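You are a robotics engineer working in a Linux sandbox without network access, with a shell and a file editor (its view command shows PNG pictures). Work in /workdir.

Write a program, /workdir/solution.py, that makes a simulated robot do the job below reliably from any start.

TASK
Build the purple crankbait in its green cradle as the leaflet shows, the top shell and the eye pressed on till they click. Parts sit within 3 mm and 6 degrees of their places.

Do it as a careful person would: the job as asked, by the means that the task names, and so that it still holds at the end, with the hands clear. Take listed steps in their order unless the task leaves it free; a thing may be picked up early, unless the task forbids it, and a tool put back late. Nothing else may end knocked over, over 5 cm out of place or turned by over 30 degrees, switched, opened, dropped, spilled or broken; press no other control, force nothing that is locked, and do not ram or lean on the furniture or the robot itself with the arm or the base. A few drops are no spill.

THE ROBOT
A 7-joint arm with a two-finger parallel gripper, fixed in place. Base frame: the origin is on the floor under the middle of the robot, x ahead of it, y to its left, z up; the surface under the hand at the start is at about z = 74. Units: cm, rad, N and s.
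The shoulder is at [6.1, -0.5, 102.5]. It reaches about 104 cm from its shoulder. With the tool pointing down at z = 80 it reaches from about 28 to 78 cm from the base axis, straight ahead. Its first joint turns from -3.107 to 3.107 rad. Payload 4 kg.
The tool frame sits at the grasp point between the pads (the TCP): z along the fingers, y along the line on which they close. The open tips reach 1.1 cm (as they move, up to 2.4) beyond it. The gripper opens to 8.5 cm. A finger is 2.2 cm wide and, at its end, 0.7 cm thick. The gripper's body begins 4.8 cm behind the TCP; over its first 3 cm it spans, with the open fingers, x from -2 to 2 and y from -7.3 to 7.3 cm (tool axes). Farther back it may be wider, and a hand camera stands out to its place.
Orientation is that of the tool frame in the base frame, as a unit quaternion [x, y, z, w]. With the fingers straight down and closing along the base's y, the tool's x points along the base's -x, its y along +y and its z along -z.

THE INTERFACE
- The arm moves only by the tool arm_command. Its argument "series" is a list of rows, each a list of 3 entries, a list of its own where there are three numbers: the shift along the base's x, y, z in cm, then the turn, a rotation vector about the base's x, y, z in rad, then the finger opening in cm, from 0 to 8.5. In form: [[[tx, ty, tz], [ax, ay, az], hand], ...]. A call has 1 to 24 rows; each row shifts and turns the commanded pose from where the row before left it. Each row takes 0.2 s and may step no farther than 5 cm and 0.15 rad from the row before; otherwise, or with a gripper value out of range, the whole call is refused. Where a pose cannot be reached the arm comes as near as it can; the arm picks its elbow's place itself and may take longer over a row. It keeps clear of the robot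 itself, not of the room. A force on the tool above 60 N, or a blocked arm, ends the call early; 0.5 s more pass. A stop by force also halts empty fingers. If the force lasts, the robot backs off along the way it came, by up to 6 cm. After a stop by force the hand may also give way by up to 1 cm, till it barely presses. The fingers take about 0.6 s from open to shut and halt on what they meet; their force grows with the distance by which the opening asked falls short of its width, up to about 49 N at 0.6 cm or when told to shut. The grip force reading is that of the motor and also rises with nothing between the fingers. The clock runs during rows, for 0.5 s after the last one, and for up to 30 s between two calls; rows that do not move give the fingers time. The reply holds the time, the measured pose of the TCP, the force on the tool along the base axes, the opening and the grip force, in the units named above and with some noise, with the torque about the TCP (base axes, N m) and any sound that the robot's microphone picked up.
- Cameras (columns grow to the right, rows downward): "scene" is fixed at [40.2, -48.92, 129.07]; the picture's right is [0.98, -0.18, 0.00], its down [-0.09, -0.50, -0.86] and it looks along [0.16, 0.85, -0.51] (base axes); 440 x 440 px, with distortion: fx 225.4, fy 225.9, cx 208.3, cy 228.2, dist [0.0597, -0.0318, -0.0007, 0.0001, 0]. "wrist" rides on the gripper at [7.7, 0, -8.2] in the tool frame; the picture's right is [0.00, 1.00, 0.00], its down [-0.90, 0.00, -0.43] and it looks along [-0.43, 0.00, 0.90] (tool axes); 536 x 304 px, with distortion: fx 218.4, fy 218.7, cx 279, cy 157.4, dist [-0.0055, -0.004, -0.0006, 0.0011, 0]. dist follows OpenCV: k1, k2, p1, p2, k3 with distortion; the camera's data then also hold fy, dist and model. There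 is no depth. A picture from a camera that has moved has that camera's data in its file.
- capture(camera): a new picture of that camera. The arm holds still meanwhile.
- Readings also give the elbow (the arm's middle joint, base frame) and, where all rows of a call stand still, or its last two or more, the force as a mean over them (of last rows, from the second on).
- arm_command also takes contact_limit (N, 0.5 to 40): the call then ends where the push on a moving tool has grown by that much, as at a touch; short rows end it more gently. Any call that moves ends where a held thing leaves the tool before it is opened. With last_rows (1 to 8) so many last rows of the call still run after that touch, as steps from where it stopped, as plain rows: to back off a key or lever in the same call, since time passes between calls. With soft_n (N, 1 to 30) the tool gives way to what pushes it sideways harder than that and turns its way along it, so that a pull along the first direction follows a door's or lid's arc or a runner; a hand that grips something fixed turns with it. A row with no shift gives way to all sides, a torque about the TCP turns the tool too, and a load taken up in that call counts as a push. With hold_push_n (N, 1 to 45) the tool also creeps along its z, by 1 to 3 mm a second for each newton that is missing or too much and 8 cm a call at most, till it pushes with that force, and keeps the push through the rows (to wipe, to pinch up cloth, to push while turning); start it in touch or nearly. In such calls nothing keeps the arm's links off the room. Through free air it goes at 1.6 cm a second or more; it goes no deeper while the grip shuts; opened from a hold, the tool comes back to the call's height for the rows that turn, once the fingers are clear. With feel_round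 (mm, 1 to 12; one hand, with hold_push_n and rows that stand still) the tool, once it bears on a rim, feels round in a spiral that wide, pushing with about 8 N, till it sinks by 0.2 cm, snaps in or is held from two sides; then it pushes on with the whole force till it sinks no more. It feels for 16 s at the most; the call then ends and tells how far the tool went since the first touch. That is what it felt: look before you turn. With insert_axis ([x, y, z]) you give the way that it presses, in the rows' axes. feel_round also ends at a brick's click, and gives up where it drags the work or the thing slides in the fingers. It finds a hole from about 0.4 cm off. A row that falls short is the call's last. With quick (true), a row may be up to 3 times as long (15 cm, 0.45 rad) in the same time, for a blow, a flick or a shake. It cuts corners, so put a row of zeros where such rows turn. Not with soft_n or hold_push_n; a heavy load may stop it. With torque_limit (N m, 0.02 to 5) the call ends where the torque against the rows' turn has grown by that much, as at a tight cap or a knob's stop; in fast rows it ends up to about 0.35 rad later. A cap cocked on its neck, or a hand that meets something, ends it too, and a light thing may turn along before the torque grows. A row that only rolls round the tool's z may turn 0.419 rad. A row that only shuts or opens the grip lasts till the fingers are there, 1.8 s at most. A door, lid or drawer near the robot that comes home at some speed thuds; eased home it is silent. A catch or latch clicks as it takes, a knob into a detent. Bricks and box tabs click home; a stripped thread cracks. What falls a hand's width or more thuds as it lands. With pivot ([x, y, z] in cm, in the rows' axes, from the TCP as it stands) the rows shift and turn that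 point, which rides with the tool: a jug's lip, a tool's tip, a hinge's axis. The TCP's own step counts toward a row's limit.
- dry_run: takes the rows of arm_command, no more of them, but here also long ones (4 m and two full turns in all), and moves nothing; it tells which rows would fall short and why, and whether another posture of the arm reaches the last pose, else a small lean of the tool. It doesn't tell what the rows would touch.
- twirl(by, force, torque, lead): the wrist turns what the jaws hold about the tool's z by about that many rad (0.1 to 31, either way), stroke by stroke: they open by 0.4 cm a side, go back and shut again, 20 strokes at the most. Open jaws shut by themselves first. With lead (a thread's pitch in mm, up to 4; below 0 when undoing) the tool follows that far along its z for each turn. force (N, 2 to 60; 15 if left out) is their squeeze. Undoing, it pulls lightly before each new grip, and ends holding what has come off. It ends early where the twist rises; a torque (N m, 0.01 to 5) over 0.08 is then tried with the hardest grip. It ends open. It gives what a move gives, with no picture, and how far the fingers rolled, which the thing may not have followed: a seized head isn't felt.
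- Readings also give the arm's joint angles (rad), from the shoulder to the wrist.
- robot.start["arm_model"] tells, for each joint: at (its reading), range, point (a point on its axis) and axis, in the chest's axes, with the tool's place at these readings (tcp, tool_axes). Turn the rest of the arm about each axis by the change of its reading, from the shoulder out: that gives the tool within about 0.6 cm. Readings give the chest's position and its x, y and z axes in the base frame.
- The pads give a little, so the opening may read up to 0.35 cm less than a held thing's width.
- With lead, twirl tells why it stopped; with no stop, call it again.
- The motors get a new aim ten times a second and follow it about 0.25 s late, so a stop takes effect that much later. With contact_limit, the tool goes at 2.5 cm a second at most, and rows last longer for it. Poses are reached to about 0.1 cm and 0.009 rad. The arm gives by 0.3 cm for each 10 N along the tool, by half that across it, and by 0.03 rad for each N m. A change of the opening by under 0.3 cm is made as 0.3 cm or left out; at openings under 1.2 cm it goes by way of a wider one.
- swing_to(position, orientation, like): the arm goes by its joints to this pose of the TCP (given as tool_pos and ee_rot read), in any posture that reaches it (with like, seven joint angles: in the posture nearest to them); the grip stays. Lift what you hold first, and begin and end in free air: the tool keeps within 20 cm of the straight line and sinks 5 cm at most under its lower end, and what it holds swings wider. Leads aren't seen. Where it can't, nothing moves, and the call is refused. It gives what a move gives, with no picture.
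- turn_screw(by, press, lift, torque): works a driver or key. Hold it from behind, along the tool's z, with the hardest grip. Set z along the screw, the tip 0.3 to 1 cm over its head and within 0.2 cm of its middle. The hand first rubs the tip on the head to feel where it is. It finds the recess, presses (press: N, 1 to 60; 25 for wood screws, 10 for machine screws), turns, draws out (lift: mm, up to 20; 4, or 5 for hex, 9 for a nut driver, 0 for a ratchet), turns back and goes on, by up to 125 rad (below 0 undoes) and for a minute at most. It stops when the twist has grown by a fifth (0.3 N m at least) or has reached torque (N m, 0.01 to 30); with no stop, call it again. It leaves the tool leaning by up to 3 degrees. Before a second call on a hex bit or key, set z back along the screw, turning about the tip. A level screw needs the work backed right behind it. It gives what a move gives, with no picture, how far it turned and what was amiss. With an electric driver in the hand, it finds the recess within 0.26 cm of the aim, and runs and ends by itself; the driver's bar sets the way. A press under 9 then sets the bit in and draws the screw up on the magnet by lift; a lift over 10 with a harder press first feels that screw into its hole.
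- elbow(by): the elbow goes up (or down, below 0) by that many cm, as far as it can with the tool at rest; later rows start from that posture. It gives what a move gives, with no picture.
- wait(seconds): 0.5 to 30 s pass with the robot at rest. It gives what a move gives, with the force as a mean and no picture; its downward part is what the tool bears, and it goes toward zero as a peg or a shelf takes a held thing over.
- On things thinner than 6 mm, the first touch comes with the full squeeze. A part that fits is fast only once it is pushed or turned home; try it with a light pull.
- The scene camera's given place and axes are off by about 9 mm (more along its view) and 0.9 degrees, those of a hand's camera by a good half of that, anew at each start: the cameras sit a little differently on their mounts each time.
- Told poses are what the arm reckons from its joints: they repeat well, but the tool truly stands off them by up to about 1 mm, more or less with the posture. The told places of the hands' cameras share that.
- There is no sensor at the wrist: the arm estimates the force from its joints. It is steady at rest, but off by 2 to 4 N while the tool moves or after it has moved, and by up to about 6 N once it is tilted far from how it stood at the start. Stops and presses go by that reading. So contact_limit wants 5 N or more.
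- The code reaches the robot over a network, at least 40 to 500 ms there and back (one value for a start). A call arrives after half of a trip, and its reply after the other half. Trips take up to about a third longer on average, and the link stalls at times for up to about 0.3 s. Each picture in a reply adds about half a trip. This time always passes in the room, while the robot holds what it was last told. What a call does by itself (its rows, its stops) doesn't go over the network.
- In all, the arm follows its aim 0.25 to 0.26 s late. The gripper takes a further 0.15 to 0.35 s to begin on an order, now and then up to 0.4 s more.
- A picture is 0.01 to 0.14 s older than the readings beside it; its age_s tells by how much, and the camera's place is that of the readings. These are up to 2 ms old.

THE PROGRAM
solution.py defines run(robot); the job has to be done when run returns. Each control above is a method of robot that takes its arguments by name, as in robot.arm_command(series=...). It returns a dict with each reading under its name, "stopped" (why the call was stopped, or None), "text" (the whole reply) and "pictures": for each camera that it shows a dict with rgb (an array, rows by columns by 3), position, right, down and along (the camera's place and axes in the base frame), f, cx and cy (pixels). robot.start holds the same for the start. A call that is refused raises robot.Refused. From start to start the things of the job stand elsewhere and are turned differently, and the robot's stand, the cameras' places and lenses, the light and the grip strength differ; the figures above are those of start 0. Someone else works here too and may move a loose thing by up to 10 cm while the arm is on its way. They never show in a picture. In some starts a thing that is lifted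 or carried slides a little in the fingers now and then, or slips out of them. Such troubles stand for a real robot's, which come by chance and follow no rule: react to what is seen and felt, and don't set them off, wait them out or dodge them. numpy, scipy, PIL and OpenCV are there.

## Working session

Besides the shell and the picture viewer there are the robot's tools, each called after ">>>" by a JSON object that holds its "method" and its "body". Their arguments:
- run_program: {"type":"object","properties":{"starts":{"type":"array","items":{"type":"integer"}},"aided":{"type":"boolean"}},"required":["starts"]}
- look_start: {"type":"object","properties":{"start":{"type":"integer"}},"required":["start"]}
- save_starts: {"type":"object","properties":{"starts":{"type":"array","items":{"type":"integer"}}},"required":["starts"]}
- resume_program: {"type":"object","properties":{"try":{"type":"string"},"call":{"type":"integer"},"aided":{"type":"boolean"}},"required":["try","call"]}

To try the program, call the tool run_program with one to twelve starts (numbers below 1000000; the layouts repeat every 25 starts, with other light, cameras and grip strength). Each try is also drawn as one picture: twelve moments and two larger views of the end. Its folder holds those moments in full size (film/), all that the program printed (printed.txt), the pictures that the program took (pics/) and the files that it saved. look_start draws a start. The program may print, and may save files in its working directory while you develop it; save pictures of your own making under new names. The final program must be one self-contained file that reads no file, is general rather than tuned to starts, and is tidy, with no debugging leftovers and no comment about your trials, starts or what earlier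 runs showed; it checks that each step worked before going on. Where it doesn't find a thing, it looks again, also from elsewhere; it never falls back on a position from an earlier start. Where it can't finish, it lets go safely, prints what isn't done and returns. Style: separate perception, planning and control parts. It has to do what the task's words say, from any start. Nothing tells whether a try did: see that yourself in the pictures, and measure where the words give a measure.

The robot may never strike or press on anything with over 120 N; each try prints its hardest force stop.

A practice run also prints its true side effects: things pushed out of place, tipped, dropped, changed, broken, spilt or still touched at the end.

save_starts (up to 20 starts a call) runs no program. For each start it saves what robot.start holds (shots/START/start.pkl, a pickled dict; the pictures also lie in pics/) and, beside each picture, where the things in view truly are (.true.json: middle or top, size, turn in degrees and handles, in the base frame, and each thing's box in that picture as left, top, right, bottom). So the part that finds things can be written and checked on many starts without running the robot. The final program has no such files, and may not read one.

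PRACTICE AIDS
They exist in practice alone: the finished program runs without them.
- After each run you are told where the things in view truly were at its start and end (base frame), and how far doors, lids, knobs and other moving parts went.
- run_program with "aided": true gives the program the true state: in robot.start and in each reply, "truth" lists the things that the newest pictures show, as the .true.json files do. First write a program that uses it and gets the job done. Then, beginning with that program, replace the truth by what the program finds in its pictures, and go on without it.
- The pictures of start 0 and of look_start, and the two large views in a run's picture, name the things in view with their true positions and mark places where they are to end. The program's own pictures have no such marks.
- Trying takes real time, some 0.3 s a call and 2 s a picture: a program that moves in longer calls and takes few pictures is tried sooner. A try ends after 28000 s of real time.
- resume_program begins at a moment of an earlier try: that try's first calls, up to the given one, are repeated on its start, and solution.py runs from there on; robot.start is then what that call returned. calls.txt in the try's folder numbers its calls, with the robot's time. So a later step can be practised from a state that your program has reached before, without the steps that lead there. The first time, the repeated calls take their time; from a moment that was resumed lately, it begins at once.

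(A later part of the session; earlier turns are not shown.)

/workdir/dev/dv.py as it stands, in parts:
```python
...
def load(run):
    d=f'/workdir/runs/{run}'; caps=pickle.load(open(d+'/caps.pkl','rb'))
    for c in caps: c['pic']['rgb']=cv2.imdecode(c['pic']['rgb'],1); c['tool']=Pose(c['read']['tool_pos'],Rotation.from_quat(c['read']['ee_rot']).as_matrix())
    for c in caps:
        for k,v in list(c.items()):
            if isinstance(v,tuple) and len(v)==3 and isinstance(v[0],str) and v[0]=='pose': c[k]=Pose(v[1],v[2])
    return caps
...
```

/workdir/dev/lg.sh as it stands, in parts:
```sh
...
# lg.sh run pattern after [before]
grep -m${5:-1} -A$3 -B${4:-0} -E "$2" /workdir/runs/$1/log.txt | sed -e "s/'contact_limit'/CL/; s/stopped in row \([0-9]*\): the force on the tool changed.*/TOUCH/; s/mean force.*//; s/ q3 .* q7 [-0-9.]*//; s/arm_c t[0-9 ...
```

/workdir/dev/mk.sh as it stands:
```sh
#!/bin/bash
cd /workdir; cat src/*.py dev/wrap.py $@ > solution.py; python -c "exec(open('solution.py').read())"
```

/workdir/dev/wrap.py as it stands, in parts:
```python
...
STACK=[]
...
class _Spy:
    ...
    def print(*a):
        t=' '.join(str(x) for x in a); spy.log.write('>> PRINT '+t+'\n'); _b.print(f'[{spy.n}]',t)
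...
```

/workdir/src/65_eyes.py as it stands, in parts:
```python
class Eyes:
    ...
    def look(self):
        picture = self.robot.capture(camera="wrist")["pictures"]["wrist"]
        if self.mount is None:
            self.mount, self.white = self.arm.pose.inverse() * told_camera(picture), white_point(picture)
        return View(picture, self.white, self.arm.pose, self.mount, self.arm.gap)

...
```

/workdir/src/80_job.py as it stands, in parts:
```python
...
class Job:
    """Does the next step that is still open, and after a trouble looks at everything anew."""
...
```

View /workdir/runs/015_start1/film.png

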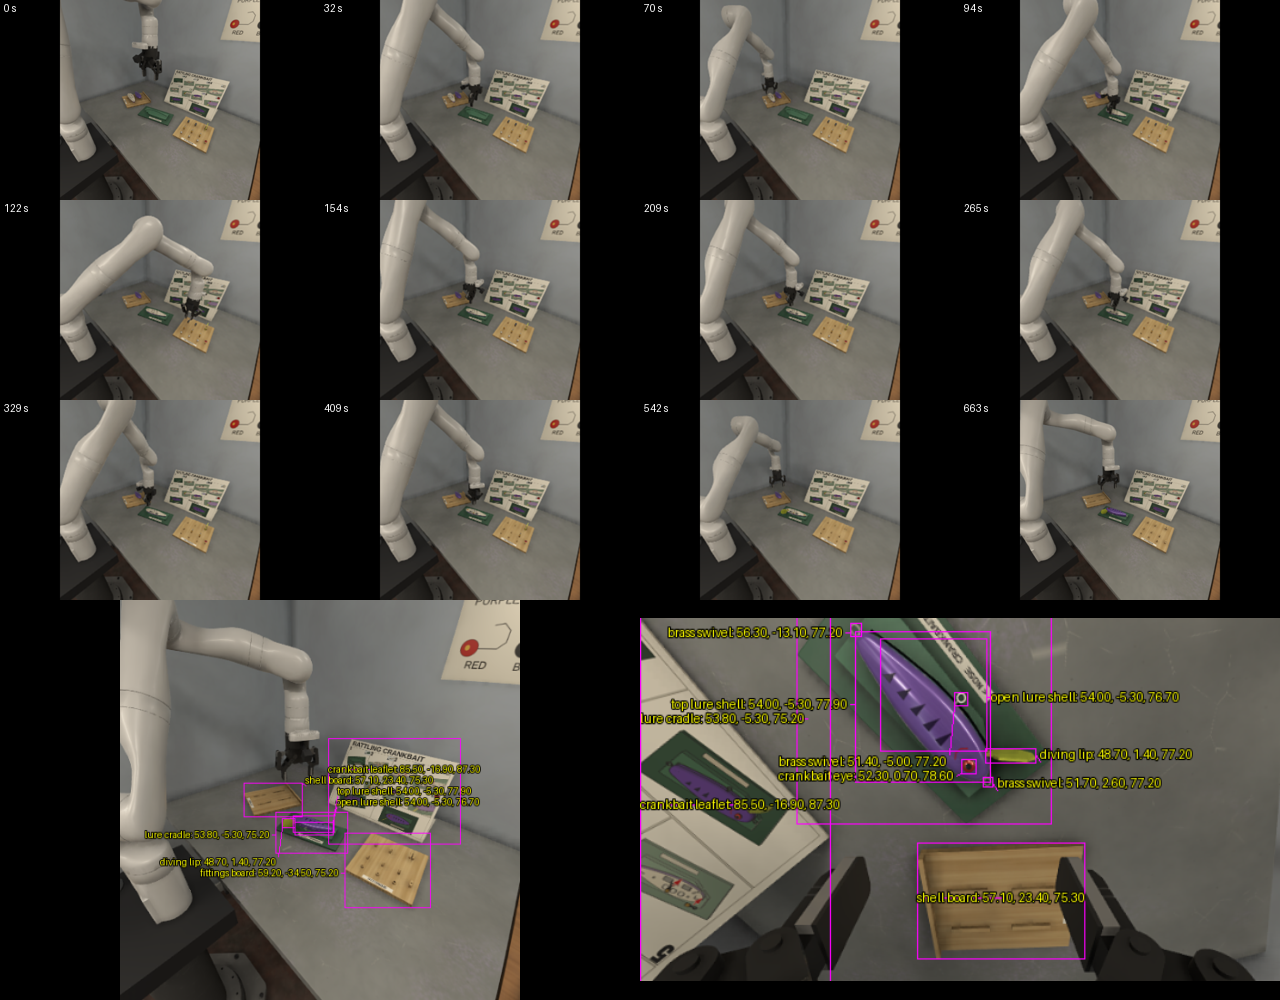

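```bash
cd /workdir; sed -n '/>> press_top_shell/,$p' runs/015_start1/log.txt | sed -e "s/'contact_limit'/CL/; s/stopped in row \([0-9]*\): the force on the tool changed.*/TOUCH/; s/mean force.*//; s/ q3 .* q7 [-0-9.]*//; s/arm_c t[0-9.]* //; s/'//g" | grep -E ">>|TOUCH|heard|-0.2\]" | cut -c1-170
```

```text
>> press_top_shell()
329 {CL: 6.0, d: [0.01, -0.01, -3.11], g: 0.0} p[53.7, -4.62, 81.06] F[0.3, -0.2, 0.9] gap 0.0/35.5 TOUCH
>>   feel([53.71 -4.64 78.52] y-73 p0 r0) = 0.14 [0.0s]
330 {d: [0.0, 0.0, -0.2], g: 0.0} p[53.71, -4.62, 81.06] F[-0.7, -0.4, 4.5] gap 0.0/35.9 
331 {d: [0.0, 0.0, -0.2], g: 0.0} p[53.71, -4.62, 81.05] F[-1.8, -0.4, 8.5] gap 0.0/36.3 
332 {d: [0.0, 0.0, -0.2], g: 0.0} p[53.72, -4.63, 81.05] F[-3.1, -0.2, 12.6] gap 0.0/35.5 
333 {d: [0.0, 0.0, -0.2], g: 0.0} p[53.74, -4.64, 81.04] F[-4.1, -0.1, 16.4] gap 0.0/36.5 
334 {d: [0.0, 0.0, -0.2], g: 0.0} p[53.74, -4.64, 81.04] F[-4.5, -0.8, 20.0] gap 0.0/35.9 
335 {d: [0.0, 0.0, -0.2], g: 0.0} p[53.75, -4.65, 81.03] F[-4.2, 0.2, 23.3] gap 0.0/36.1 
336 {d: [0.0, 0.0, -0.2], g: 0.0} p[53.77, -4.64, 81.03] F[-5.3, 0.3, 27.1] gap 0.0/35.9 
337 {d: [0.0, 0.0, -0.2], g: 0.0} p[53.78, -4.65, 81.02] F[-6.5, 0.4, 31.0] gap 0.0/35.6 
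338 {d: [0.0, 0.0, -0.2], g: 0.0} p[53.79, -4.65, 81.01] F[-7.8, 0.7, 34.7] gap 0.0/36.1 
339 {d: [0.0, 0.0, -0.2], g: 0.0} p[53.75, -4.64, 80.95] F[-8.9, -0.2, 37.4] gap 0.0/36.0 heard: snap
>>   press() = True [0.0s]
>> seat_fitting(eye)
>>   seating_grip(eye, [-6.21  0.21  1.4 ] y0 p0 r0) = Grip(c0.1 [0.  0.  2.3] y-0 p-0 r-180 w1.30 s2.60 hold [0.  0.  2.3] y-0 p-0 r-180) [0.1s]
>>       fit fittings board Fit(0.86 125 [ 59.2  -34.39  73.9 ] y-82 p-0 r0) d[-0.02 -0.03  0.05 -0.   -0.   -0.  ]
>>     track(fittings board, .) = True [0.0s]
>>     refine eye S(0.63 [ 55.4  -43.06  76.28] y9 p0 r0) d[-0.01 -0.04 -0.    0.   -0.    0.01]
>>   take_part(eye, Grip(c0.1 [0.  0.  2.3] y-0 p-0 r-180 w1.30 s2.60 hold [0.  0.  2.3] y-0 p-0 r-180)) = [-0.01  0.    2.32] y-0 p-0 r-180 [0.1s]
>>       fit top shell Fit(0.97 193 [53.95 -5.26 77.19] y-73 p-0 r0) d[ 0.06  0.04  0.07  0.    0.   -0.  ]
>>     track(top shell, ., .) = True [0.0s]
>>   bring(top shell, ., [-0.01  0.    2.32] y-0 p-0 r-180) = [-0.01  0.    2.32] y-0 p-0 r-180 [0.1s]
361 {CL: 6.0, d: [-0.0, 0.02, -1.66], g: 0.85} p[52.38, 0.71, 81.01] F[-0.2, -0.1, 2.0] gap 1.28/17.3 TOUCH
>>   _touch_down([52.33  0.73 80.84] y-73 p-0 r-180, 0.95) = 0.17 [0.0s]
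370 {d: [-0.01, 0.01, -0.01], g: 8.5} p[52.39, 0.7, 84.08] F[-0.3, 2.2, -0.2] gap 8.47/0.0 
>>       refine eye S(0.58 [52.31  0.68 78.72] y-73 p2 r-1) d[ 0.05 -0.03  0.2  -0.01 -0.04 -0.01]
>>     shows_seated(eye, [52.33  0.74 78.52] y-73 p0 r0) = True [0.2s]
>>   sits_in(eye, [-6.21  0.21  1.4 ] y0 p0 r0) = True [0.2s]
>> press_eye()
374 {CL: 6.0, d: [0.0, -0.02, -3.12], g: 0.0} p[52.34, 0.76, 81.48] F[0.7, 1.5, 0.6] gap 0.0/36.6 heard: snap | TOUCH
>>   feel([52.33  0.74 79.02] y-73 p0 r0) = 0.06 [0.0s]
>>       refine eye S(0.59 [52.34  0.69 78.61] y-74 p1 r-1) d[ 0.04 -0.01  0.09 -0.02 -0.02 -0.02]
>>     shows_seated(eye, [52.33  0.74 78.52] y-73 p0 r0) = True [0.2s]
>>   sits_in(eye, [-6.21  0.21  1.4 ] y0 p0 r0) = True [0.2s]
>> PRINT The crankbait is built.
```

```bash
cd /workdir; grep -l -i "stay" runs/*/printed.txt runs/*/calls.txt; tail -3 runs/015_start1/calls.txt | cut -c1-200; cat > solution.py <<'EOF'
import numpy as np
def run(robot):
    last={}
    for k in range(6):
        r=robot.capture(camera='wrist')
        for i,t in enumerate(r['truth']):
            s=str({a:b for a,b in t.items() if a not in('box',)})
            if last.get(i)!=s: print(k,s[:230])
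            last[i]=s
        robot.wait(seconds=[0.5,1,2,4,10,0.5][k])
EOF
```

```text
382 660.3 s arm_command
383 660.5 s capture
384 662.5 s arm_command
```

>>> {"method": "resume_program", "body": {"try": "015_start1", "call": 384, "aided": true}}

```text
start 1: the program ran to its end; ended at 687 s after 12 calls; force stops 0; side effects: none; picture: runs/016_start1/film.png
truly, at the start (base frame, cm): lure cradle middle [53.8, -5.3, 75.2], turned -73.0 degrees; open lure shell middle [54.2, 26.3, 76.7], turned -110.0 degrees; rattle ball middle [51.2, -29.6, 76.5], turned 8.0 degrees; rattle ball middle [52.0, -34.6, 76.5], turned 8.0 degrees; rattle ball middle [52.7, -39.5, 76.5], turned 8.0 degrees; lead ballast middle [63.3, -27.8, 76.7], turned 8.0 degrees; lead ballast middle [64.0, -32.8, 76.7], turned 8.0 degrees; brass swivel middle [56.7, -28.8, 76.5], turned 8.0 degrees; brass swivel middle [57.4, -33.8, 76.5], turned 8.0 degrees; brass swivel middle [58.1, -38.7, 76.5], turned 8.0 degrees; diving lip middle [66.2, -39.1, 77.2], turned 8.0 degrees; top lure shell middle [62.6, 27.5, 76.4], turned 67.0 degrees; crankbait eye middle [55.4, -43.1, 76.3], turned -82.0 degrees
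truly, at the end (base frame, cm): lure cradle middle [53.8, -5.3, 75.2], turned -73.0 degrees; open lure shell middle [54.0, -5.3, 76.7], turned -73.0 degrees; brass swivel middle [51.7, 2.6, 77.2], turned 107.0 degrees; brass swivel middle [51.4, -5.0, 77.2], turned -162.0 degrees; brass swivel middle [56.3, -13.1, 77.2], turned -73.0 degrees; diving lip middle [48.7, 1.4, 77.2], turned 152.0 degrees; top lure shell middle [54.0, -5.3, 77.9], turned -73.0 degrees; crankbait eye middle [52.3, 0.7, 78.6], turned -163.0 degrees; shell board middle [57.1, 23.4, 75.3], turned -110.0 degrees; crankbait leaflet middle [85.5, -16.9, 87.3], turned -86.0 degrees; fittings board middle [59.2, -34.5, 75.2], turned -82.0 degrees
0 {'name': 'lure cradle', 'centre': [53.8, -5.3, 75.2], 'size': [25.0, 13.0, 2.4], 'yaw': -73.0, 'tilt': 0, 'foot_top_z': [74.0, 76.4]}
0 {'name': 'open lure shell', 'centre': [54.0, -5.3, 76.7], 'size': [17.0, 5.2, 1.9], 'yaw': -73.0, 'tilt': 0, 'foot_top_z': [75.8, 77.7]}
0 {'name': 'lead ballast', 'centre': [51.7, -2.3, 77.2], 'size': [2.0, 1.1, 1.1], 'yaw': -74.0, 'tilt': 15, 'foot_top_z': [76.5, 77.9]}
0 {'name': 'lead ballast', 'centre': [53.2, -7.0, 77.2], 'size': [2.0, 1.1, 1.1], 'yaw': -73.0, 'tilt': 29, 'foot_top_z': [76.5, 78.0]}
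0 {'name': 'brass swivel', 'centre': [51.7, 2.6, 77.2], 'size': [3.1, 1.0, 0.9], 'yaw': 107.0, 'tilt': 15, 'foot_top_z': [76.6, 77.7]}
0 {'name': 'brass swivel', 'centre': [51.4, -5.0, 77.2], 'size': [3.1, 1.0, 0.9], 'yaw': -162.0, 'tilt': 15, 'foot_top_z': [76.6, 77.7]}
0 {'name': 'brass swivel', 'centre': [56.3, -13.1, 77.2], 'size': [3.1, 1.0, 0.9], 'yaw': -73.0, 'tilt': 15, 'foot_top_z': [76.6, 77.7]}
0 {'name': 'diving lip', 'centre': [48.7, 1.4, 77.2], 'size': [6.4, 0.3, 4.0], 'yaw': 152.0, 'tilt': 0, 'foot_top_z': [75.2, 79.2]}
0 {'name': 'top lure shell', 'centre': [54.0, -5.3, 77.9], 'size': [17.0, 5.2, 1.4], 'yaw': -73.0, 'tilt': 0, 'foot_top_z': [77.2, 78.6]}
0 {'name': 'crankbait eye', 'centre': [52.3, 0.7, 78.6], 'size': [1.3, 1.3, 1.1], 'yaw': -163.0, 'tilt': 0, 'foot_top_z': [78.0, 79.1]}
0 {'name': 'shell board', 'centre': [57.1, 23.4, 75.3], 'size': [20.0, 22.0, 2.6], 'yaw': -110.0, 'tilt': 0, 'foot_top_z': [74.0, 76.6]}
0 {'name': 'crankbait leaflet', 'centre': [85.5, -16.9, 87.3], 'size': [42.0, 19.3, 26.5], 'yaw': -86.0, 'tilt': 0, 'foot_top_z': [74.0, 100.5]}
0 {'name': 'fittings board', 'centre': [59.2, -34.5, 75.2], 'size': [20.0, 22.0, 2.4], 'yaw': -82.0, 'tilt': 0, 'foot_top_z': [74.0, 76.4]}
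1 {'name': 'lead ballast', 'centre': [53.2, -7.0, 77.2], 'size': [2.0, 1.1, 1.1], 'yaw': -73.0, 'tilt': 28, 'foot_top_z': [76.5, 77.9]}
2 {'name': 'lead ballast', 'centre': [53.2, -6.9, 77.2], 'size': [2.0, 1.1, 1.1], 'yaw': -73.0, 'tilt': 26, 'foot_top_z': [76.5, 77.9]}
3 {'name': 'lead ballast', 'centre': [53.2, -6.9, 77.2], 'size': [2.0, 1.1, 1.1], 'yaw': -73.0, 'tilt': 21, 'foot_top_z': [76.5, 77.9]}
4 {'name': 'lead ballast', 'centre': [53.3, -6.9, 77.2], 'size': [2.0, 1.1, 1.1], 'yaw': -73.0, 'tilt': 11, 'foot_top_z': [76.5, 77.8]}
5 {'name': 'lead ballast', 'centre': [53.3, -6.9, 77.2], 'size': [2.0, 1.1, 1.1], 'yaw': -73.0, 'tilt': 10, 'foot_top_z': [76.5, 77.8]}
```

```bash
cd /workdir; cat > dev/t9.py <<'EOF'
exec(open('/workdir/dev/dv.py').read())
for d in sorted(glob.glob('/workdir/runs/'+sys.argv[1]),key=lambda d:int(d.split('start')[-1])):
    caps=load(d.split('/')[-1]); row=[]
    for tag in ('pick ballast','gripped swivel','seated swivel','seated diving lip','laid top','pressed top','end'):
        cs=[c for c in caps if c.get('tag')==tag and c['truth']]
        if cs: c=cs[-1] if tag!='pick ballast' else cs[0]; row.append(tag[:9]+' '+str([t['tilt'] for t in c['truth'] if t['name']==sys.argv[2]]))
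    print(d.split('start')[-1],' | '.join(row))
EOF
python dev/t9.py '011_*' 'brass swivel';  python dev/t9.py '011_*' 'lead ballast' | head -5
```

```text
0 pick ball [0, 0, 0] | gripped s [15, 15, 4] | seated sw [15, 15, 15] | seated di [15, 15, 15]
1 pick ball [0, 0, 0] | gripped s [15, 1] | seated sw [15, 15, 15] | seated di [15, 15] | laid top [15] | pressed t [15, 15] | end [15, 15]
2 pick ball [0, 0, 0] | gripped s [15, 15, 0] | seated sw [15, 15, 15] | seated di [15, 15, 15] | laid top [15, 15, 15] | pressed t [15, 15, 15] | end [15, 15, 15]
3 pick ball [0, 0, 0] | gripped s [15, 3, 3] | seated sw [15, 3, 0] | seated di [15, 3, 15] | laid top [15, 3, 17] | pressed t [15, 4, 17] | end [15, 4, 16]
4 pick ball [0, 0, 0] | gripped s [165, 1] | seated sw [165, 7] | seated di [165, 15] | laid top [165, 15] | pressed t [165, 15] | end [165, 15]
5 pick ball [0, 0, 0] | gripped s [15, 15, 1] | seated sw [15, 15, 15] | seated di [15, 15, 15] | laid top [15, 15, 15] | pressed t [15, 15, 15] | end [15, 15, 15]
6 pick ball [0, 0, 0] | gripped s [5] | seated sw [15, 15, 15] | seated di [15, 15] | laid top [15, 15] | pressed t [15, 15] | end [15, 15]
7 pick ball [0, 0, 0] | gripped s [2] | seated sw [15, 15] | seated di [15, 15] | laid top [15, 15] | pressed t [15] | end [15, 15]
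8 pick ball [0, 0, 0] | gripped s [6] | seated sw [15, 15] | seated di [15, 15] | laid top [15, 15] | pressed t [15, 15] | end [15, 15]
9 pick ball [0, 0, 0] | gripped s [21] | seated sw [15, 15, 15] | seated di [15, 15]
10 pick ball [0, 0, 0] | gripped s [4] | seated sw [15, 15, 15] | seated di [15, 15] | laid top [15, 15] | pressed t [15, 15] | end [15, 15]
11 pick ball [0, 0, 0] | gripped s [0] | seated sw [15, 15] | seated di [15, 15] | laid top [15, 15] | pressed t [15, 15] | end [15, 15]
0 pick ball [0, 0] | gripped s [15, 15] | seated sw [15, 15] | seated di [15, 15]
1 pick ball [0, 0] | gripped s [15, 15] | seated sw [15, 15] | seated di [15, 15] | laid top [15, 20] | pressed t [15, 8] | end [15, 17]
2 pick ball [0, 0] | gripped s [15, 15] | seated sw [12, 15] | seated di [11, 14] | laid top [10, 15] | pressed t [15, 15] | end [15, 15]
3 pick ball [0, 0] | gripped s [15, 15] | seated sw [15, 15] | seated di [15, 15] | laid top [15, 15] | pressed t [15, 15] | end [15, 15]
4 pick ball [0, 0] | gripped s [] | seated sw [15] | seated di [15, 14] | laid top [] | pressed t [] | end []
```

```bash
cd /workdir; cat > solution.py <<'EOF'
def run(robot):
    robot.wait(seconds=0.5)
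EOF
```

```text
(no output)
```

>>> {"method": "resume_program", "body": {"try": "015_start1", "call": 384}}

```text
start 1: the program ran to its end; ended at 664 s after 1 calls; force stops 0; side effects: none; picture: runs/017_start1/film.png
truly, at the start (base frame, cm): lure cradle middle [53.8, -5.3, 75.2], turned -73.0 degrees; open lure shell middle [54.2, 26.3, 76.7], turned -110.0 degrees; rattle ball middle [51.2, -29.6, 76.5], turned 8.0 degrees; rattle ball middle [52.0, -34.6, 76.5], turned 8.0 degrees; rattle ball middle [52.7, -39.5, 76.5], turned 8.0 degrees; lead ballast middle [63.3, -27.8, 76.7], turned 8.0 degrees; lead ballast middle [64.0, -32.8, 76.7], turned 8.0 degrees; brass swivel middle [56.7, -28.8, 76.5], turned 8.0 degrees; brass swivel middle [57.4, -33.8, 76.5], turned 8.0 degrees; brass swivel middle [58.1, -38.7, 76.5], turned 8.0 degrees; diving lip middle [66.2, -39.1, 77.2], turned 8.0 degrees; top lure shell middle [62.6, 27.5, 76.4], turned 67.0 degrees; crankbait eye middle [55.4, -43.1, 76.3], turned -82.0 degrees
truly, at the end (base frame, cm): lure cradle middle [53.8, -5.3, 75.2], turned -73.0 degrees; open lure shell middle [54.0, -5.3, 76.7], turned -73.0 degrees; brass swivel middle [51.7, 2.6, 77.2], turned 107.0 degrees; brass swivel middle [51.4, -5.0, 77.2], turned -162.0 degrees; brass swivel middle [56.3, -13.1, 77.2], turned -73.0 degrees; diving lip middle [48.7, 1.4, 77.2], turned 152.0 degrees; top lure shell middle [54.0, -5.3, 77.9], turned -73.0 degrees; crankbait eye middle [52.3, 0.7, 78.6], turned -163.0 degrees; shell board middle [57.1, 23.4, 75.3], turned -110.0 degrees; crankbait leaflet middle [85.5, -16.9, 87.3], turned -86.0 degrees; fittings board middle [59.2, -34.5, 75.2], turned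 -82.0 degrees
```

```bash
cd /workdir; cat > solution.py <<'EOF'
def run(robot):
    return
EOF
```

```text
(no output)
```

>>> {"method": "resume_program", "body": {"try": "015_start1", "call": 384}}

```text
start 1: the program ran to its end; ended at 663 s after 0 calls; force stops 0; side effects: crankbait does not stay where it was left; picture: runs/018_start1/film.png
truly, at the start (base frame, cm): lure cradle middle [53.8, -5.3, 75.2], turned -73.0 degrees; open lure shell middle [54.2, 26.3, 76.7], turned -110.0 degrees; rattle ball middle [51.2, -29.6, 76.5], turned 8.0 degrees; rattle ball middle [52.0, -34.6, 76.5], turned 8.0 degrees; rattle ball middle [52.7, -39.5, 76.5], turned 8.0 degrees; lead ballast middle [63.3, -27.8, 76.7], turned 8.0 degrees; lead ballast middle [64.0, -32.8, 76.7], turned 8.0 degrees; brass swivel middle [56.7, -28.8, 76.5], turned 8.0 degrees; brass swivel middle [57.4, -33.8, 76.5], turned 8.0 degrees; brass swivel middle [58.1, -38.7, 76.5], turned 8.0 degrees; diving lip middle [66.2, -39.1, 77.2], turned 8.0 degrees; top lure shell middle [62.6, 27.5, 76.4], turned 67.0 degrees; crankbait eye middle [55.4, -43.1, 76.3], turned -82.0 degrees
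truly, at the end (base frame, cm): lure cradle middle [53.8, -5.3, 75.2], turned -73.0 degrees; open lure shell middle [54.0, -5.3, 76.7], turned -73.0 degrees; brass swivel middle [51.7, 2.6, 77.2], turned 107.0 degrees; brass swivel middle [51.4, -5.0, 77.2], turned -162.0 degrees; brass swivel middle [56.3, -13.1, 77.2], turned -73.0 degrees; diving lip middle [48.7, 1.4, 77.2], turned 152.0 degrees; top lure shell middle [54.0, -5.3, 77.9], turned -73.0 degrees; crankbait eye middle [52.3, 0.7, 78.6], turned -163.0 degrees; shell board middle [57.1, 23.4, 75.3], turned -110.0 degrees; crankbait leaflet middle [85.5, -16.9, 87.3], turned -86.0 degrees; fittings board middle [59.2, -34.5, 75.2], turned -82.0 degrees
```

```bash
cd /workdir; cat > solution.py <<'EOF'
def run(robot):
    last={}
    for k in range(24):
        r=robot.capture(camera='wrist')
        for i,t in enumerate(r['truth']):
            s=f"{t['name']} {t['centre']} {t['yaw']} {t['tilt']} {t['foot_top_z']}"
            if last.get(i)!=s and k: print(k,r.get('time_s'),s)
            last[i]=s
    print(robot.wait(seconds=0.5)['time_s'])
EOF
```

```text
(no output)
```

>>> {"method": "resume_program", "body": {"try": "015_start1", "call": 384, "aided": true}}

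```text
start 1: the program ran to its end; ended at 671 s after 25 calls; force stops 0; side effects: crankbait does not stay where it was left; picture: runs/019_start1/film.png
truly, at the start (base frame, cm): lure cradle middle [53.8, -5.3, 75.2], turned -73.0 degrees; open lure shell middle [54.2, 26.3, 76.7], turned -110.0 degrees; rattle ball middle [51.2, -29.6, 76.5], turned 8.0 degrees; rattle ball middle [52.0, -34.6, 76.5], turned 8.0 degrees; rattle ball middle [52.7, -39.5, 76.5], turned 8.0 degrees; lead ballast middle [63.3, -27.8, 76.7], turned 8.0 degrees; lead ballast middle [64.0, -32.8, 76.7], turned 8.0 degrees; brass swivel middle [56.7, -28.8, 76.5], turned 8.0 degrees; brass swivel middle [57.4, -33.8, 76.5], turned 8.0 degrees; brass swivel middle [58.1, -38.7, 76.5], turned 8.0 degrees; diving lip middle [66.2, -39.1, 77.2], turned 8.0 degrees; top lure shell middle [62.6, 27.5, 76.4], turned 67.0 degrees; crankbait eye middle [55.4, -43.1, 76.3], turned -82.0 degrees
truly, at the end (base frame, cm): lure cradle middle [53.8, -5.3, 75.2], turned -73.0 degrees; open lure shell middle [54.0, -5.3, 76.7], turned -73.0 degrees; brass swivel middle [51.7, 2.6, 77.2], turned 107.0 degrees; brass swivel middle [51.4, -5.0, 77.2], turned -162.0 degrees; brass swivel middle [56.3, -13.1, 77.2], turned -73.0 degrees; diving lip middle [48.7, 1.4, 77.2], turned 152.0 degrees; top lure shell middle [54.0, -5.3, 77.9], turned -73.0 degrees; crankbait eye middle [52.3, 0.7, 78.6], turned -163.0 degrees; shell board middle [57.1, 23.4, 75.3], turned -110.0 degrees; crankbait leaflet middle [85.5, -16.9, 87.3], turned -86.0 degrees; fittings board middle [59.2, -34.5, 75.2], turned -82.0 degrees
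670.7
```

```bash
cd /workdir; cat > solution.py <<'EOF'
def run(robot):
    last={}
    for k in range(26):
        t0=robot.wait(seconds=0.5 if k<16 else 8)['time_s']
        r=robot.capture(camera='wrist')
        for i,t in enumerate(r['truth']):
            s=f"{t['name']} {t['centre']} {t['yaw']} {t['tilt']} {t['foot_top_z']}"
            if last.get(i)!=s and k: print(t0,s)
            last[i]=s
EOF
```

```text
(no output)
```

>>> {"method": "resume_program", "body": {"try": "015_start1", "call": 384, "aided": true}}

```text
start 1: the program ran to its end; ended at 777 s after 52 calls; force stops 0; side effects: none; picture: runs/020_start1/film.png
truly, at the start (base frame, cm): lure cradle middle [53.8, -5.3, 75.2], turned -73.0 degrees; open lure shell middle [54.2, 26.3, 76.7], turned -110.0 degrees; rattle ball middle [51.2, -29.6, 76.5], turned 8.0 degrees; rattle ball middle [52.0, -34.6, 76.5], turned 8.0 degrees; rattle ball middle [52.7, -39.5, 76.5], turned 8.0 degrees; lead ballast middle [63.3, -27.8, 76.7], turned 8.0 degrees; lead ballast middle [64.0, -32.8, 76.7], turned 8.0 degrees; brass swivel middle [56.7, -28.8, 76.5], turned 8.0 degrees; brass swivel middle [57.4, -33.8, 76.5], turned 8.0 degrees; brass swivel middle [58.1, -38.7, 76.5], turned 8.0 degrees; diving lip middle [66.2, -39.1, 77.2], turned 8.0 degrees; top lure shell middle [62.6, 27.5, 76.4], turned 67.0 degrees; crankbait eye middle [55.4, -43.1, 76.3], turned -82.0 degrees
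truly, at the end (base frame, cm): lure cradle middle [53.8, -5.3, 75.2], turned -73.0 degrees; open lure shell middle [54.0, -5.3, 76.7], turned -73.0 degrees; brass swivel middle [51.7, 2.6, 77.2], turned 107.0 degrees; brass swivel middle [51.4, -5.0, 77.2], turned -162.0 degrees; brass swivel middle [56.3, -13.1, 77.2], turned -73.0 degrees; diving lip middle [48.7, 1.4, 77.2], turned 152.0 degrees; top lure shell middle [54.0, -5.3, 77.9], turned -73.0 degrees; crankbait eye middle [52.3, 0.7, 78.6], turned -163.0 degrees; shell board middle [57.1, 23.4, 75.3], turned -110.0 degrees; crankbait leaflet middle [85.5, -16.9, 87.3], turned -86.0 degrees; fittings board middle [59.2, -34.5, 75.2], turned -82.0 degrees
```

```bash
cd /workdir; wc runs/020_start1/printed.txt runs/019_start1/printed.txt; head -40 runs/020_start1/printed.txt; cat runs/020_start1/solution.py | head -3; grep ">>" runs/015_start1/log.txt | grep -E "feel|_touch_down|refine|fit open" | cut -c1-150 | sed 's/  */ /g' | sed -n 1,75p
```

```text
0 0 0 runs/020_start1/printed.txt
1 1 6 runs/019_start1/printed.txt
1 1 6 total
def run(robot):
    last={}
    for k in range(26):
>> fit open shell Fit(1.00 578 [54.21 26.38 76.76] y-110 p-1 r-0) d[ 0.01 0. -0.13 -0.02 0. 0. ]
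>> refine swivel S(0.48 [ 55.73 -28.87 76.42] y7 p-0 r0) d[-0.08 0.01 -0. 0. -0. -0.02]
>> refine swivel S(0.47 [ 56.45 -33.82 76.4 ] y7 p0 r0) d[-0.07 0.01 -0. -0. -0.01 -0.02]
>> refine swivel S(0.44 [ 57.17 -38.77 76.39] y6 p-0 r0) d[-0.07 0.01 -0. -0. -0.01 -0.03]
>> refine diving lip S(0.43 [ 66.79 -38.91 76.98] y7 p-0 r-0) d[-0.07 -0. -0. -0.01 0. -0.02]
>> refine eye S(0.39 [ 55.43 -43.05 76.23] y7 p-0 r0) d[ 0. 0.02 -0.01 -0. -0. -0.02]
>> fit open shell Fit(0.99 289 [54.19 26.28 77.1 ] y-110 p0 r0) d[ 0.09 0.01 0.34 0.01 -0.03 0. ]
>> fit open shell Fit(0.98 235 [54.16 26.24 78.63] y-109 p0 r-0) d[ 0.01 0. 0.01 -0.01 0. 0.01]
>> fit open shell Fit(0.98 235 [54.16 26.24 78.63] y-109 p0 r-0) d[ 0.01 0. 0.01 -0.01 0. 0.01]
>> fit open shell Fit(0.98 235 [54.16 26.24 78.63] y-109 p0 r-0) d[ 0.01 0. 0.01 -0.01 0. 0.01]
>> fit open shell Fit(0.99 235 [54.37 -7.2 80.69] y-73 p0 r-0) d[-0. 0. 0. 0. 0. 0.]
>> fit open shell Fit(0.99 235 [53.84 -5.27 78.4 ] y-73 p0 r-0) d[-0. -0. -0. -0. 0. -0.]
>> _touch_down([52.95 -2.6 78.59] y107 p-0 r180, 1.00) = -0.04 [0.0s]
>> feel([52.89 -2.38 77.19] y-73 p0 r-0) = -0.08 [0.0s]
>> feel([54.37 -7.16 77.19] y-73 p0 r-0) = -0.06 [0.0s]
>> fit open shell Fit(0.99 289 [53.79 -5.24 77.1 ] y-73 p0 r-0) d[ 0. 0.02 -0.08 0. 0. 0. ]
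>> refine ballast S(0.70 [ 63.28 -27.79 76.5 ] y9 p0 r0) d[-0.06 0.01 -0.01 0. -0.01 0.01]
>> fit open shell Fit(0.92 214 [53.85 -5.22 77.11] y-73 p-0 r-0) d[-0.01 0.06 -0.01 -0. 0. -0. ]
>> _touch_down([51.55 -2.25 79.23] y-73 p0 r180, 0.90) = 0.34 [0.0s]
>> feel([51.56 -2.27 77.12] y-73 p0 r0) = 0.51 [0.0s]
>> refine ballast S(0.66 [ 63.98 -32.7 76.49] y8 p0 r0) d[-0.07 0.01 -0.01 0. -0.01 -0.01]
>> fit open shell Fit(0.89 185 [53.85 -5.22 77.11] y-73 p-0 r-0) d[-0. 0. -0.01 -0. 0. -0. ]
>> _touch_down([53.14 -6.83 79.28] y-73 p0 r-180, 0.90) = 0.29 [0.0s]
>> feel([53.13 -6.81 77.12] y-73 p0 r0) = 0.52 [0.0s]
>> refine rattle ball S(0.61 [ 51.14 -29.57 76.4 ] y6 p-0 r0) d[-0.14 0.01 0. -0. 0. -0.04]
>> fit open shell Fit(0.96 207 [53.84 -5.23 77.09] y-73 p-0 r0) d[ 0.01 -0.01 -0.03 0. 0. 0. ]
>> _touch_down([53.86 -1.61 79.25] y-73 p0 r-180, 0.95) = 0.30 [0.0s]
>> feel([53.88 -1.65 77.12] y-73 p0 r0) = 0.58 [0.0s]
>> refine rattle ball S(0.58 [ 51.79 -34.54 76.38] y7 p-0 r0) d[-0.16 -0.01 0. 0. 0. -0.03]
>> fit open shell Fit(0.99 201 [53.85 -5.2 77.15] y-73 p-0 r-0) d[-0.02 0.01 0.03 -0. 0. -0. ]
>> _touch_down([54.59 -3.54 79.15] y-73 p0 r-180, 0.95) = 0.42 [0.0s]
>> feel([54.58 -3.51 77.12] y-73 p0 r0) = 0.59 [0.0s]
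>> refine rattle ball S(0.55 [ 52.52 -39.48 76.4 ] y7 p-0 r-0) d[-0.13 -0.01 0. -0. 0. -0.03]
>> fit open shell Fit(0.94 172 [53.77 -5.13 77.11] y-73 p-0 r-0) d[-0.09 -0.05 -0.01 -0. 0. 0. ]
>> _touch_down([55.01 -5.38 79.13] y-73 p0 r-180, 0.95) = 0.44 [0.0s]
>> feel([55. -5.38 77.12] y-73 p0 r0) = 0.59 [0.0s]
>> refine swivel S(0.57 [ 55.77 -28.87 76.47] y8 p0 r0) d[-0.05 0.01 0. 0. -0. -0. ]
>> fit open shell Fit(0.95 102 [53.79 -5.23 77.09] y-73 p-0 r-0) d[ 0.1 -0.01 -0.03 -0. 0. -0. ]
>> _touch_down([51.8 1.83 79.28] y107 p0 r-180, 0.80) = 0.28 [0.0s]
>> feel([51.81 1.81 77.12] y107 p0 r0) = 0.41 [0.0s]
>> refine swivel S(0.64 [51.86 1.77 77.18] y107 p1 r-1) d[-0.05 -0.03 0.06 -0.01 -0.02 -0.01]
>> refine swivel S(0.43 [51.85 1.75 77.13] y-73 p-0 r0) d[ 0.07 0.01 0.01 0. 0. -0.01]
>> refine swivel S(0.63 [ 56.55 -33.8 76.42] y8 p0 r0) d[ 0.09 -0. 0. 0. -0.01 -0.01]
>> fit open shell Fit(0.98 289 [53.77 -5.16 77.17] y-73 p-0 r0) d[-0.07 -0. 0.05 0. 0. 0. ]
>> _touch_down([52.16 -4.53 79.3 ] y17 p-0 r-180, 0.80) = 0.24 [0.0s]
>> feel([52.15 -4.53 77.12] y-163 p0 r0) = 0.40 [0.0s]
>> refine swivel S(0.60 [52.16 -4.59 77.19] y-161 p-0 r-1) d[ 0.01 0.06 0.07 -0.01 0. 0.03]
>> refine swivel S(0.40 [52.23 -4.55 77.14] y18 p-0 r0) d[ 0.07 -0.05 0.01 0. 0. 0.01]
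>> refine swivel S(0.56 [ 57.16 -38.74 76.41] y8 p0 r0) d[-0.02 0.01 -0. 0. -0. -0.01]
>> fit open shell Fit(0.91 90 [53.82 -5.17 77.15] y-73 p-0 r0) d[0.03 0.04 0.03 0. 0. 0. ]
>> _touch_down([ 56. -12.09 79.34] y-73 p-0 r180, 0.80) = 0.21 [0.0s]
>> feel([ 55.99 -12.06 77.12] y-73 p0 r0) = 0.42 [0.0s]
>> refine swivel S(0.63 [ 55.97 -12.1 77.18] y-72 p0 r-1) d[ 0.03 -0.03 0.06 -0.01 -0. 0.01]
>> refine swivel S(0.44 [ 55.96 -12.05 77.13] y108 p-0 r0) d[0.02 0.02 0.01 0. 0. 0.01]
>> refine diving lip S(0.71 [ 66.86 -38.87 77.04] y8 p-0 r1) d[-0.02 -0.04 -0.01 0.02 0. -0. ]
>> fit open shell Fit(0.97 224 [53.79 -5.15 77.09] y-72 p-0 r0) d[-0.03 -0.02 -0.03 0. 0. 0. ]
>> _touch_down([48.19 1.74 79.5 ] y-27 p-4 r180, 1.15) = -0.04 [0.0s]
>> refine diving lip S(0.53 [47.94 1.75 77.19] y152 p-1 r0) d[ 0.04 0.11 0.07 0. 0.01 -0.01]
>> fit open shell Fit(0.95 289 [53.85 -5.21 77.1 ] y-73 p0 r0) d[ 0.08 0.03 -0.02 0. -0. -0. ]
>> refine ballast S(0.81 [51.53 -2.24 77.12] y-73 p-0 r-0) d[-0.03 -0.02 0. -0. 0.01 -0. ]
>> refine ballast S(0.75 [53.12 -6.86 77.12] y-73 p-1 r0) d[ 0.04 -0.03 0. 0. 0.02 -0. ]
>> refine rattle ball S(0.63 [53.85 -1.78 77.12] y-74 p-0 r0) d[ 0.12 -0.07 0. 0. 0. -0.03]
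>> refine rattle ball S(0.59 [54.6 -3.66 77.14] y-72 p-0 r-0) d[ 0.14 -0.02 0.02 -0. 0. 0.01]
>> refine rattle ball S(0.66 [54.95 -5.55 77.13] y-72 p0 r-0) d[ 0.05 -0.15 0.01 -0. -0. 0.02]
>> refine swivel S(0.68 [51.86 1.77 77.12] y107 p-0 r-0) d[-0.05 0.01 0. -0. 0. -0.01]
>> refine swivel S(0.58 [52.23 -4.6 77.12] y-161 p0 r0) d[ 0. 0.02 0. 0. -0. 0.03]
>> refine swivel S(0.52 [ 56.03 -12.19 77.13] y-72 p-0 r-0) d[ 0.09 0. 0.01 -0. 0.01 0.01]
>> refine diving lip S(0.55 [48.17 1.68 77.12] y152 p-1 r1) d[-0.11 0.06 0. 0.01 0.01 -0. ]
>> fit open shell Fit(0.94 223 [53.89 -5.21 77.07] y-73 p-0 r-0) d[ 0.01 0.04 -0.05 -0. 0. -0. ]
>> _touch_down([53.01 -2.54 79.12] y-73 p-1 r-180, 1.20) = 0.26 [0.0s]
>> feel([53.71 -4.64 78.52] y-73 p0 r0) = 0.14 [0.0s]
>> refine eye S(0.63 [ 55.4 -43.06 76.28] y9 p0 r0) d[-0.01 -0.04 -0. 0. -0. 0.01]
>> _touch_down([52.33 0.73 80.84] y-73 p-0 r-180, 0.95) = 0.17 [0.0s]
>> refine eye S(0.58 [52.31 0.68 78.72] y-73 p2 r-1) d[ 0.05 -0.03 0.2 -0.01 -0.04 -0.01]
>> feel([52.33 0.74 79.02] y-73 p0 r0) = 0.06 [0.0s]
```

```bash
cd /workdir; cat > solution.py <<'EOF'
def run(robot):
    for k in range(8):
        r=robot.capture(camera='wrist')
        print(len(r['truth']),[(t['name'][:6],t['yaw'],t['tilt']) for t in r['truth'] if t['name'][:4] in('lead','ratt','bras','divi')])
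        robot.wait(seconds=3)
EOF
```

```text
(no output)
```

>>> {"method": "resume_program", "body": {"try": "015_start1", "call": 384, "aided": true}}

```text
start 1: the program ran to its end; ended at 695 s after 16 calls; force stops 0; side effects: crankbait does not stay where it was left; picture: runs/021_start1/film.png
truly, at the start (base frame, cm): lure cradle middle [53.8, -5.3, 75.2], turned -73.0 degrees; open lure shell middle [54.2, 26.3, 76.7], turned -110.0 degrees; rattle ball middle [51.2, -29.6, 76.5], turned 8.0 degrees; rattle ball middle [52.0, -34.6, 76.5], turned 8.0 degrees; rattle ball middle [52.7, -39.5, 76.5], turned 8.0 degrees; lead ballast middle [63.3, -27.8, 76.7], turned 8.0 degrees; lead ballast middle [64.0, -32.8, 76.7], turned 8.0 degrees; brass swivel middle [56.7, -28.8, 76.5], turned 8.0 degrees; brass swivel middle [57.4, -33.8, 76.5], turned 8.0 degrees; brass swivel middle [58.1, -38.7, 76.5], turned 8.0 degrees; diving lip middle [66.2, -39.1, 77.2], turned 8.0 degrees; top lure shell middle [62.6, 27.5, 76.4], turned 67.0 degrees; crankbait eye middle [55.4, -43.1, 76.3], turned -82.0 degrees
truly, at the end (base frame, cm): lure cradle middle [53.8, -5.3, 75.2], turned -73.0 degrees; open lure shell middle [54.0, -5.3, 76.7], turned -73.0 degrees; brass swivel middle [51.7, 2.6, 77.2], turned 107.0 degrees; brass swivel middle [51.4, -5.0, 77.2], turned -162.0 degrees; brass swivel middle [56.3, -13.1, 77.2], turned -73.0 degrees; diving lip middle [48.7, 1.4, 77.2], turned 152.0 degrees; top lure shell middle [54.0, -5.3, 77.9], turned -73.0 degrees; crankbait eye middle [52.3, 0.7, 78.6], turned -163.0 degrees; shell board middle [57.1, 23.4, 75.3], turned -110.0 degrees; crankbait leaflet middle [85.5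, -16.9, 87.3], turned -86.0 degrees; fittings board middle [59.2, -34.5, 75.2], turned -82.0 degrees
11 [('brass ', 107.0, 15), ('brass ', -162.0, 15), ('brass ', -73.0, 15), ('diving', 152.0, 0)]
11 [('brass ', 107.0, 15), ('brass ', -162.0, 15), ('brass ', -73.0, 15), ('diving', 152.0, 0)]
11 [('brass ', 107.0, 15), ('brass ', -162.0, 15), ('brass ', -73.0, 15), ('diving', 152.0, 0)]
11 [('brass ', 107.0, 15), ('brass ', -162.0, 15), ('brass ', -73.0, 15), ('diving', 152.0, 0)]
11 [('brass ', 107.0, 15), ('brass ', -162.0, 15), ('brass ', -73.0, 15), ('diving', 152.0, 0)]
11 [('brass ', 107.0, 15), ('brass ', -162.0, 15), ('brass ', -73.0, 15), ('diving', 152.0, 0)]
11 [('brass ', 107.0, 15), ('brass ', -162.0, 15), ('brass ', -73.0, 15), ('diving', 152.0, 0)]
11 [('brass ', 107.0, 15), ('brass ', -162.0, 15), ('brass ', -73.0, 15), ('diving', 152.0, 0)]
```

```bash
cd /workdir; cat > dev/o_end.py <<'EOF'

_withdraw=Job.withdraw
def _w(self):
    _withdraw(self); STACK.append('end')
    for k in range(3): self.eyes.look(); SPY.wait(seconds=3)
Job.withdraw=_w
EOF
dev/mk.sh dev/o_end.py
```

```text
(no output)
```

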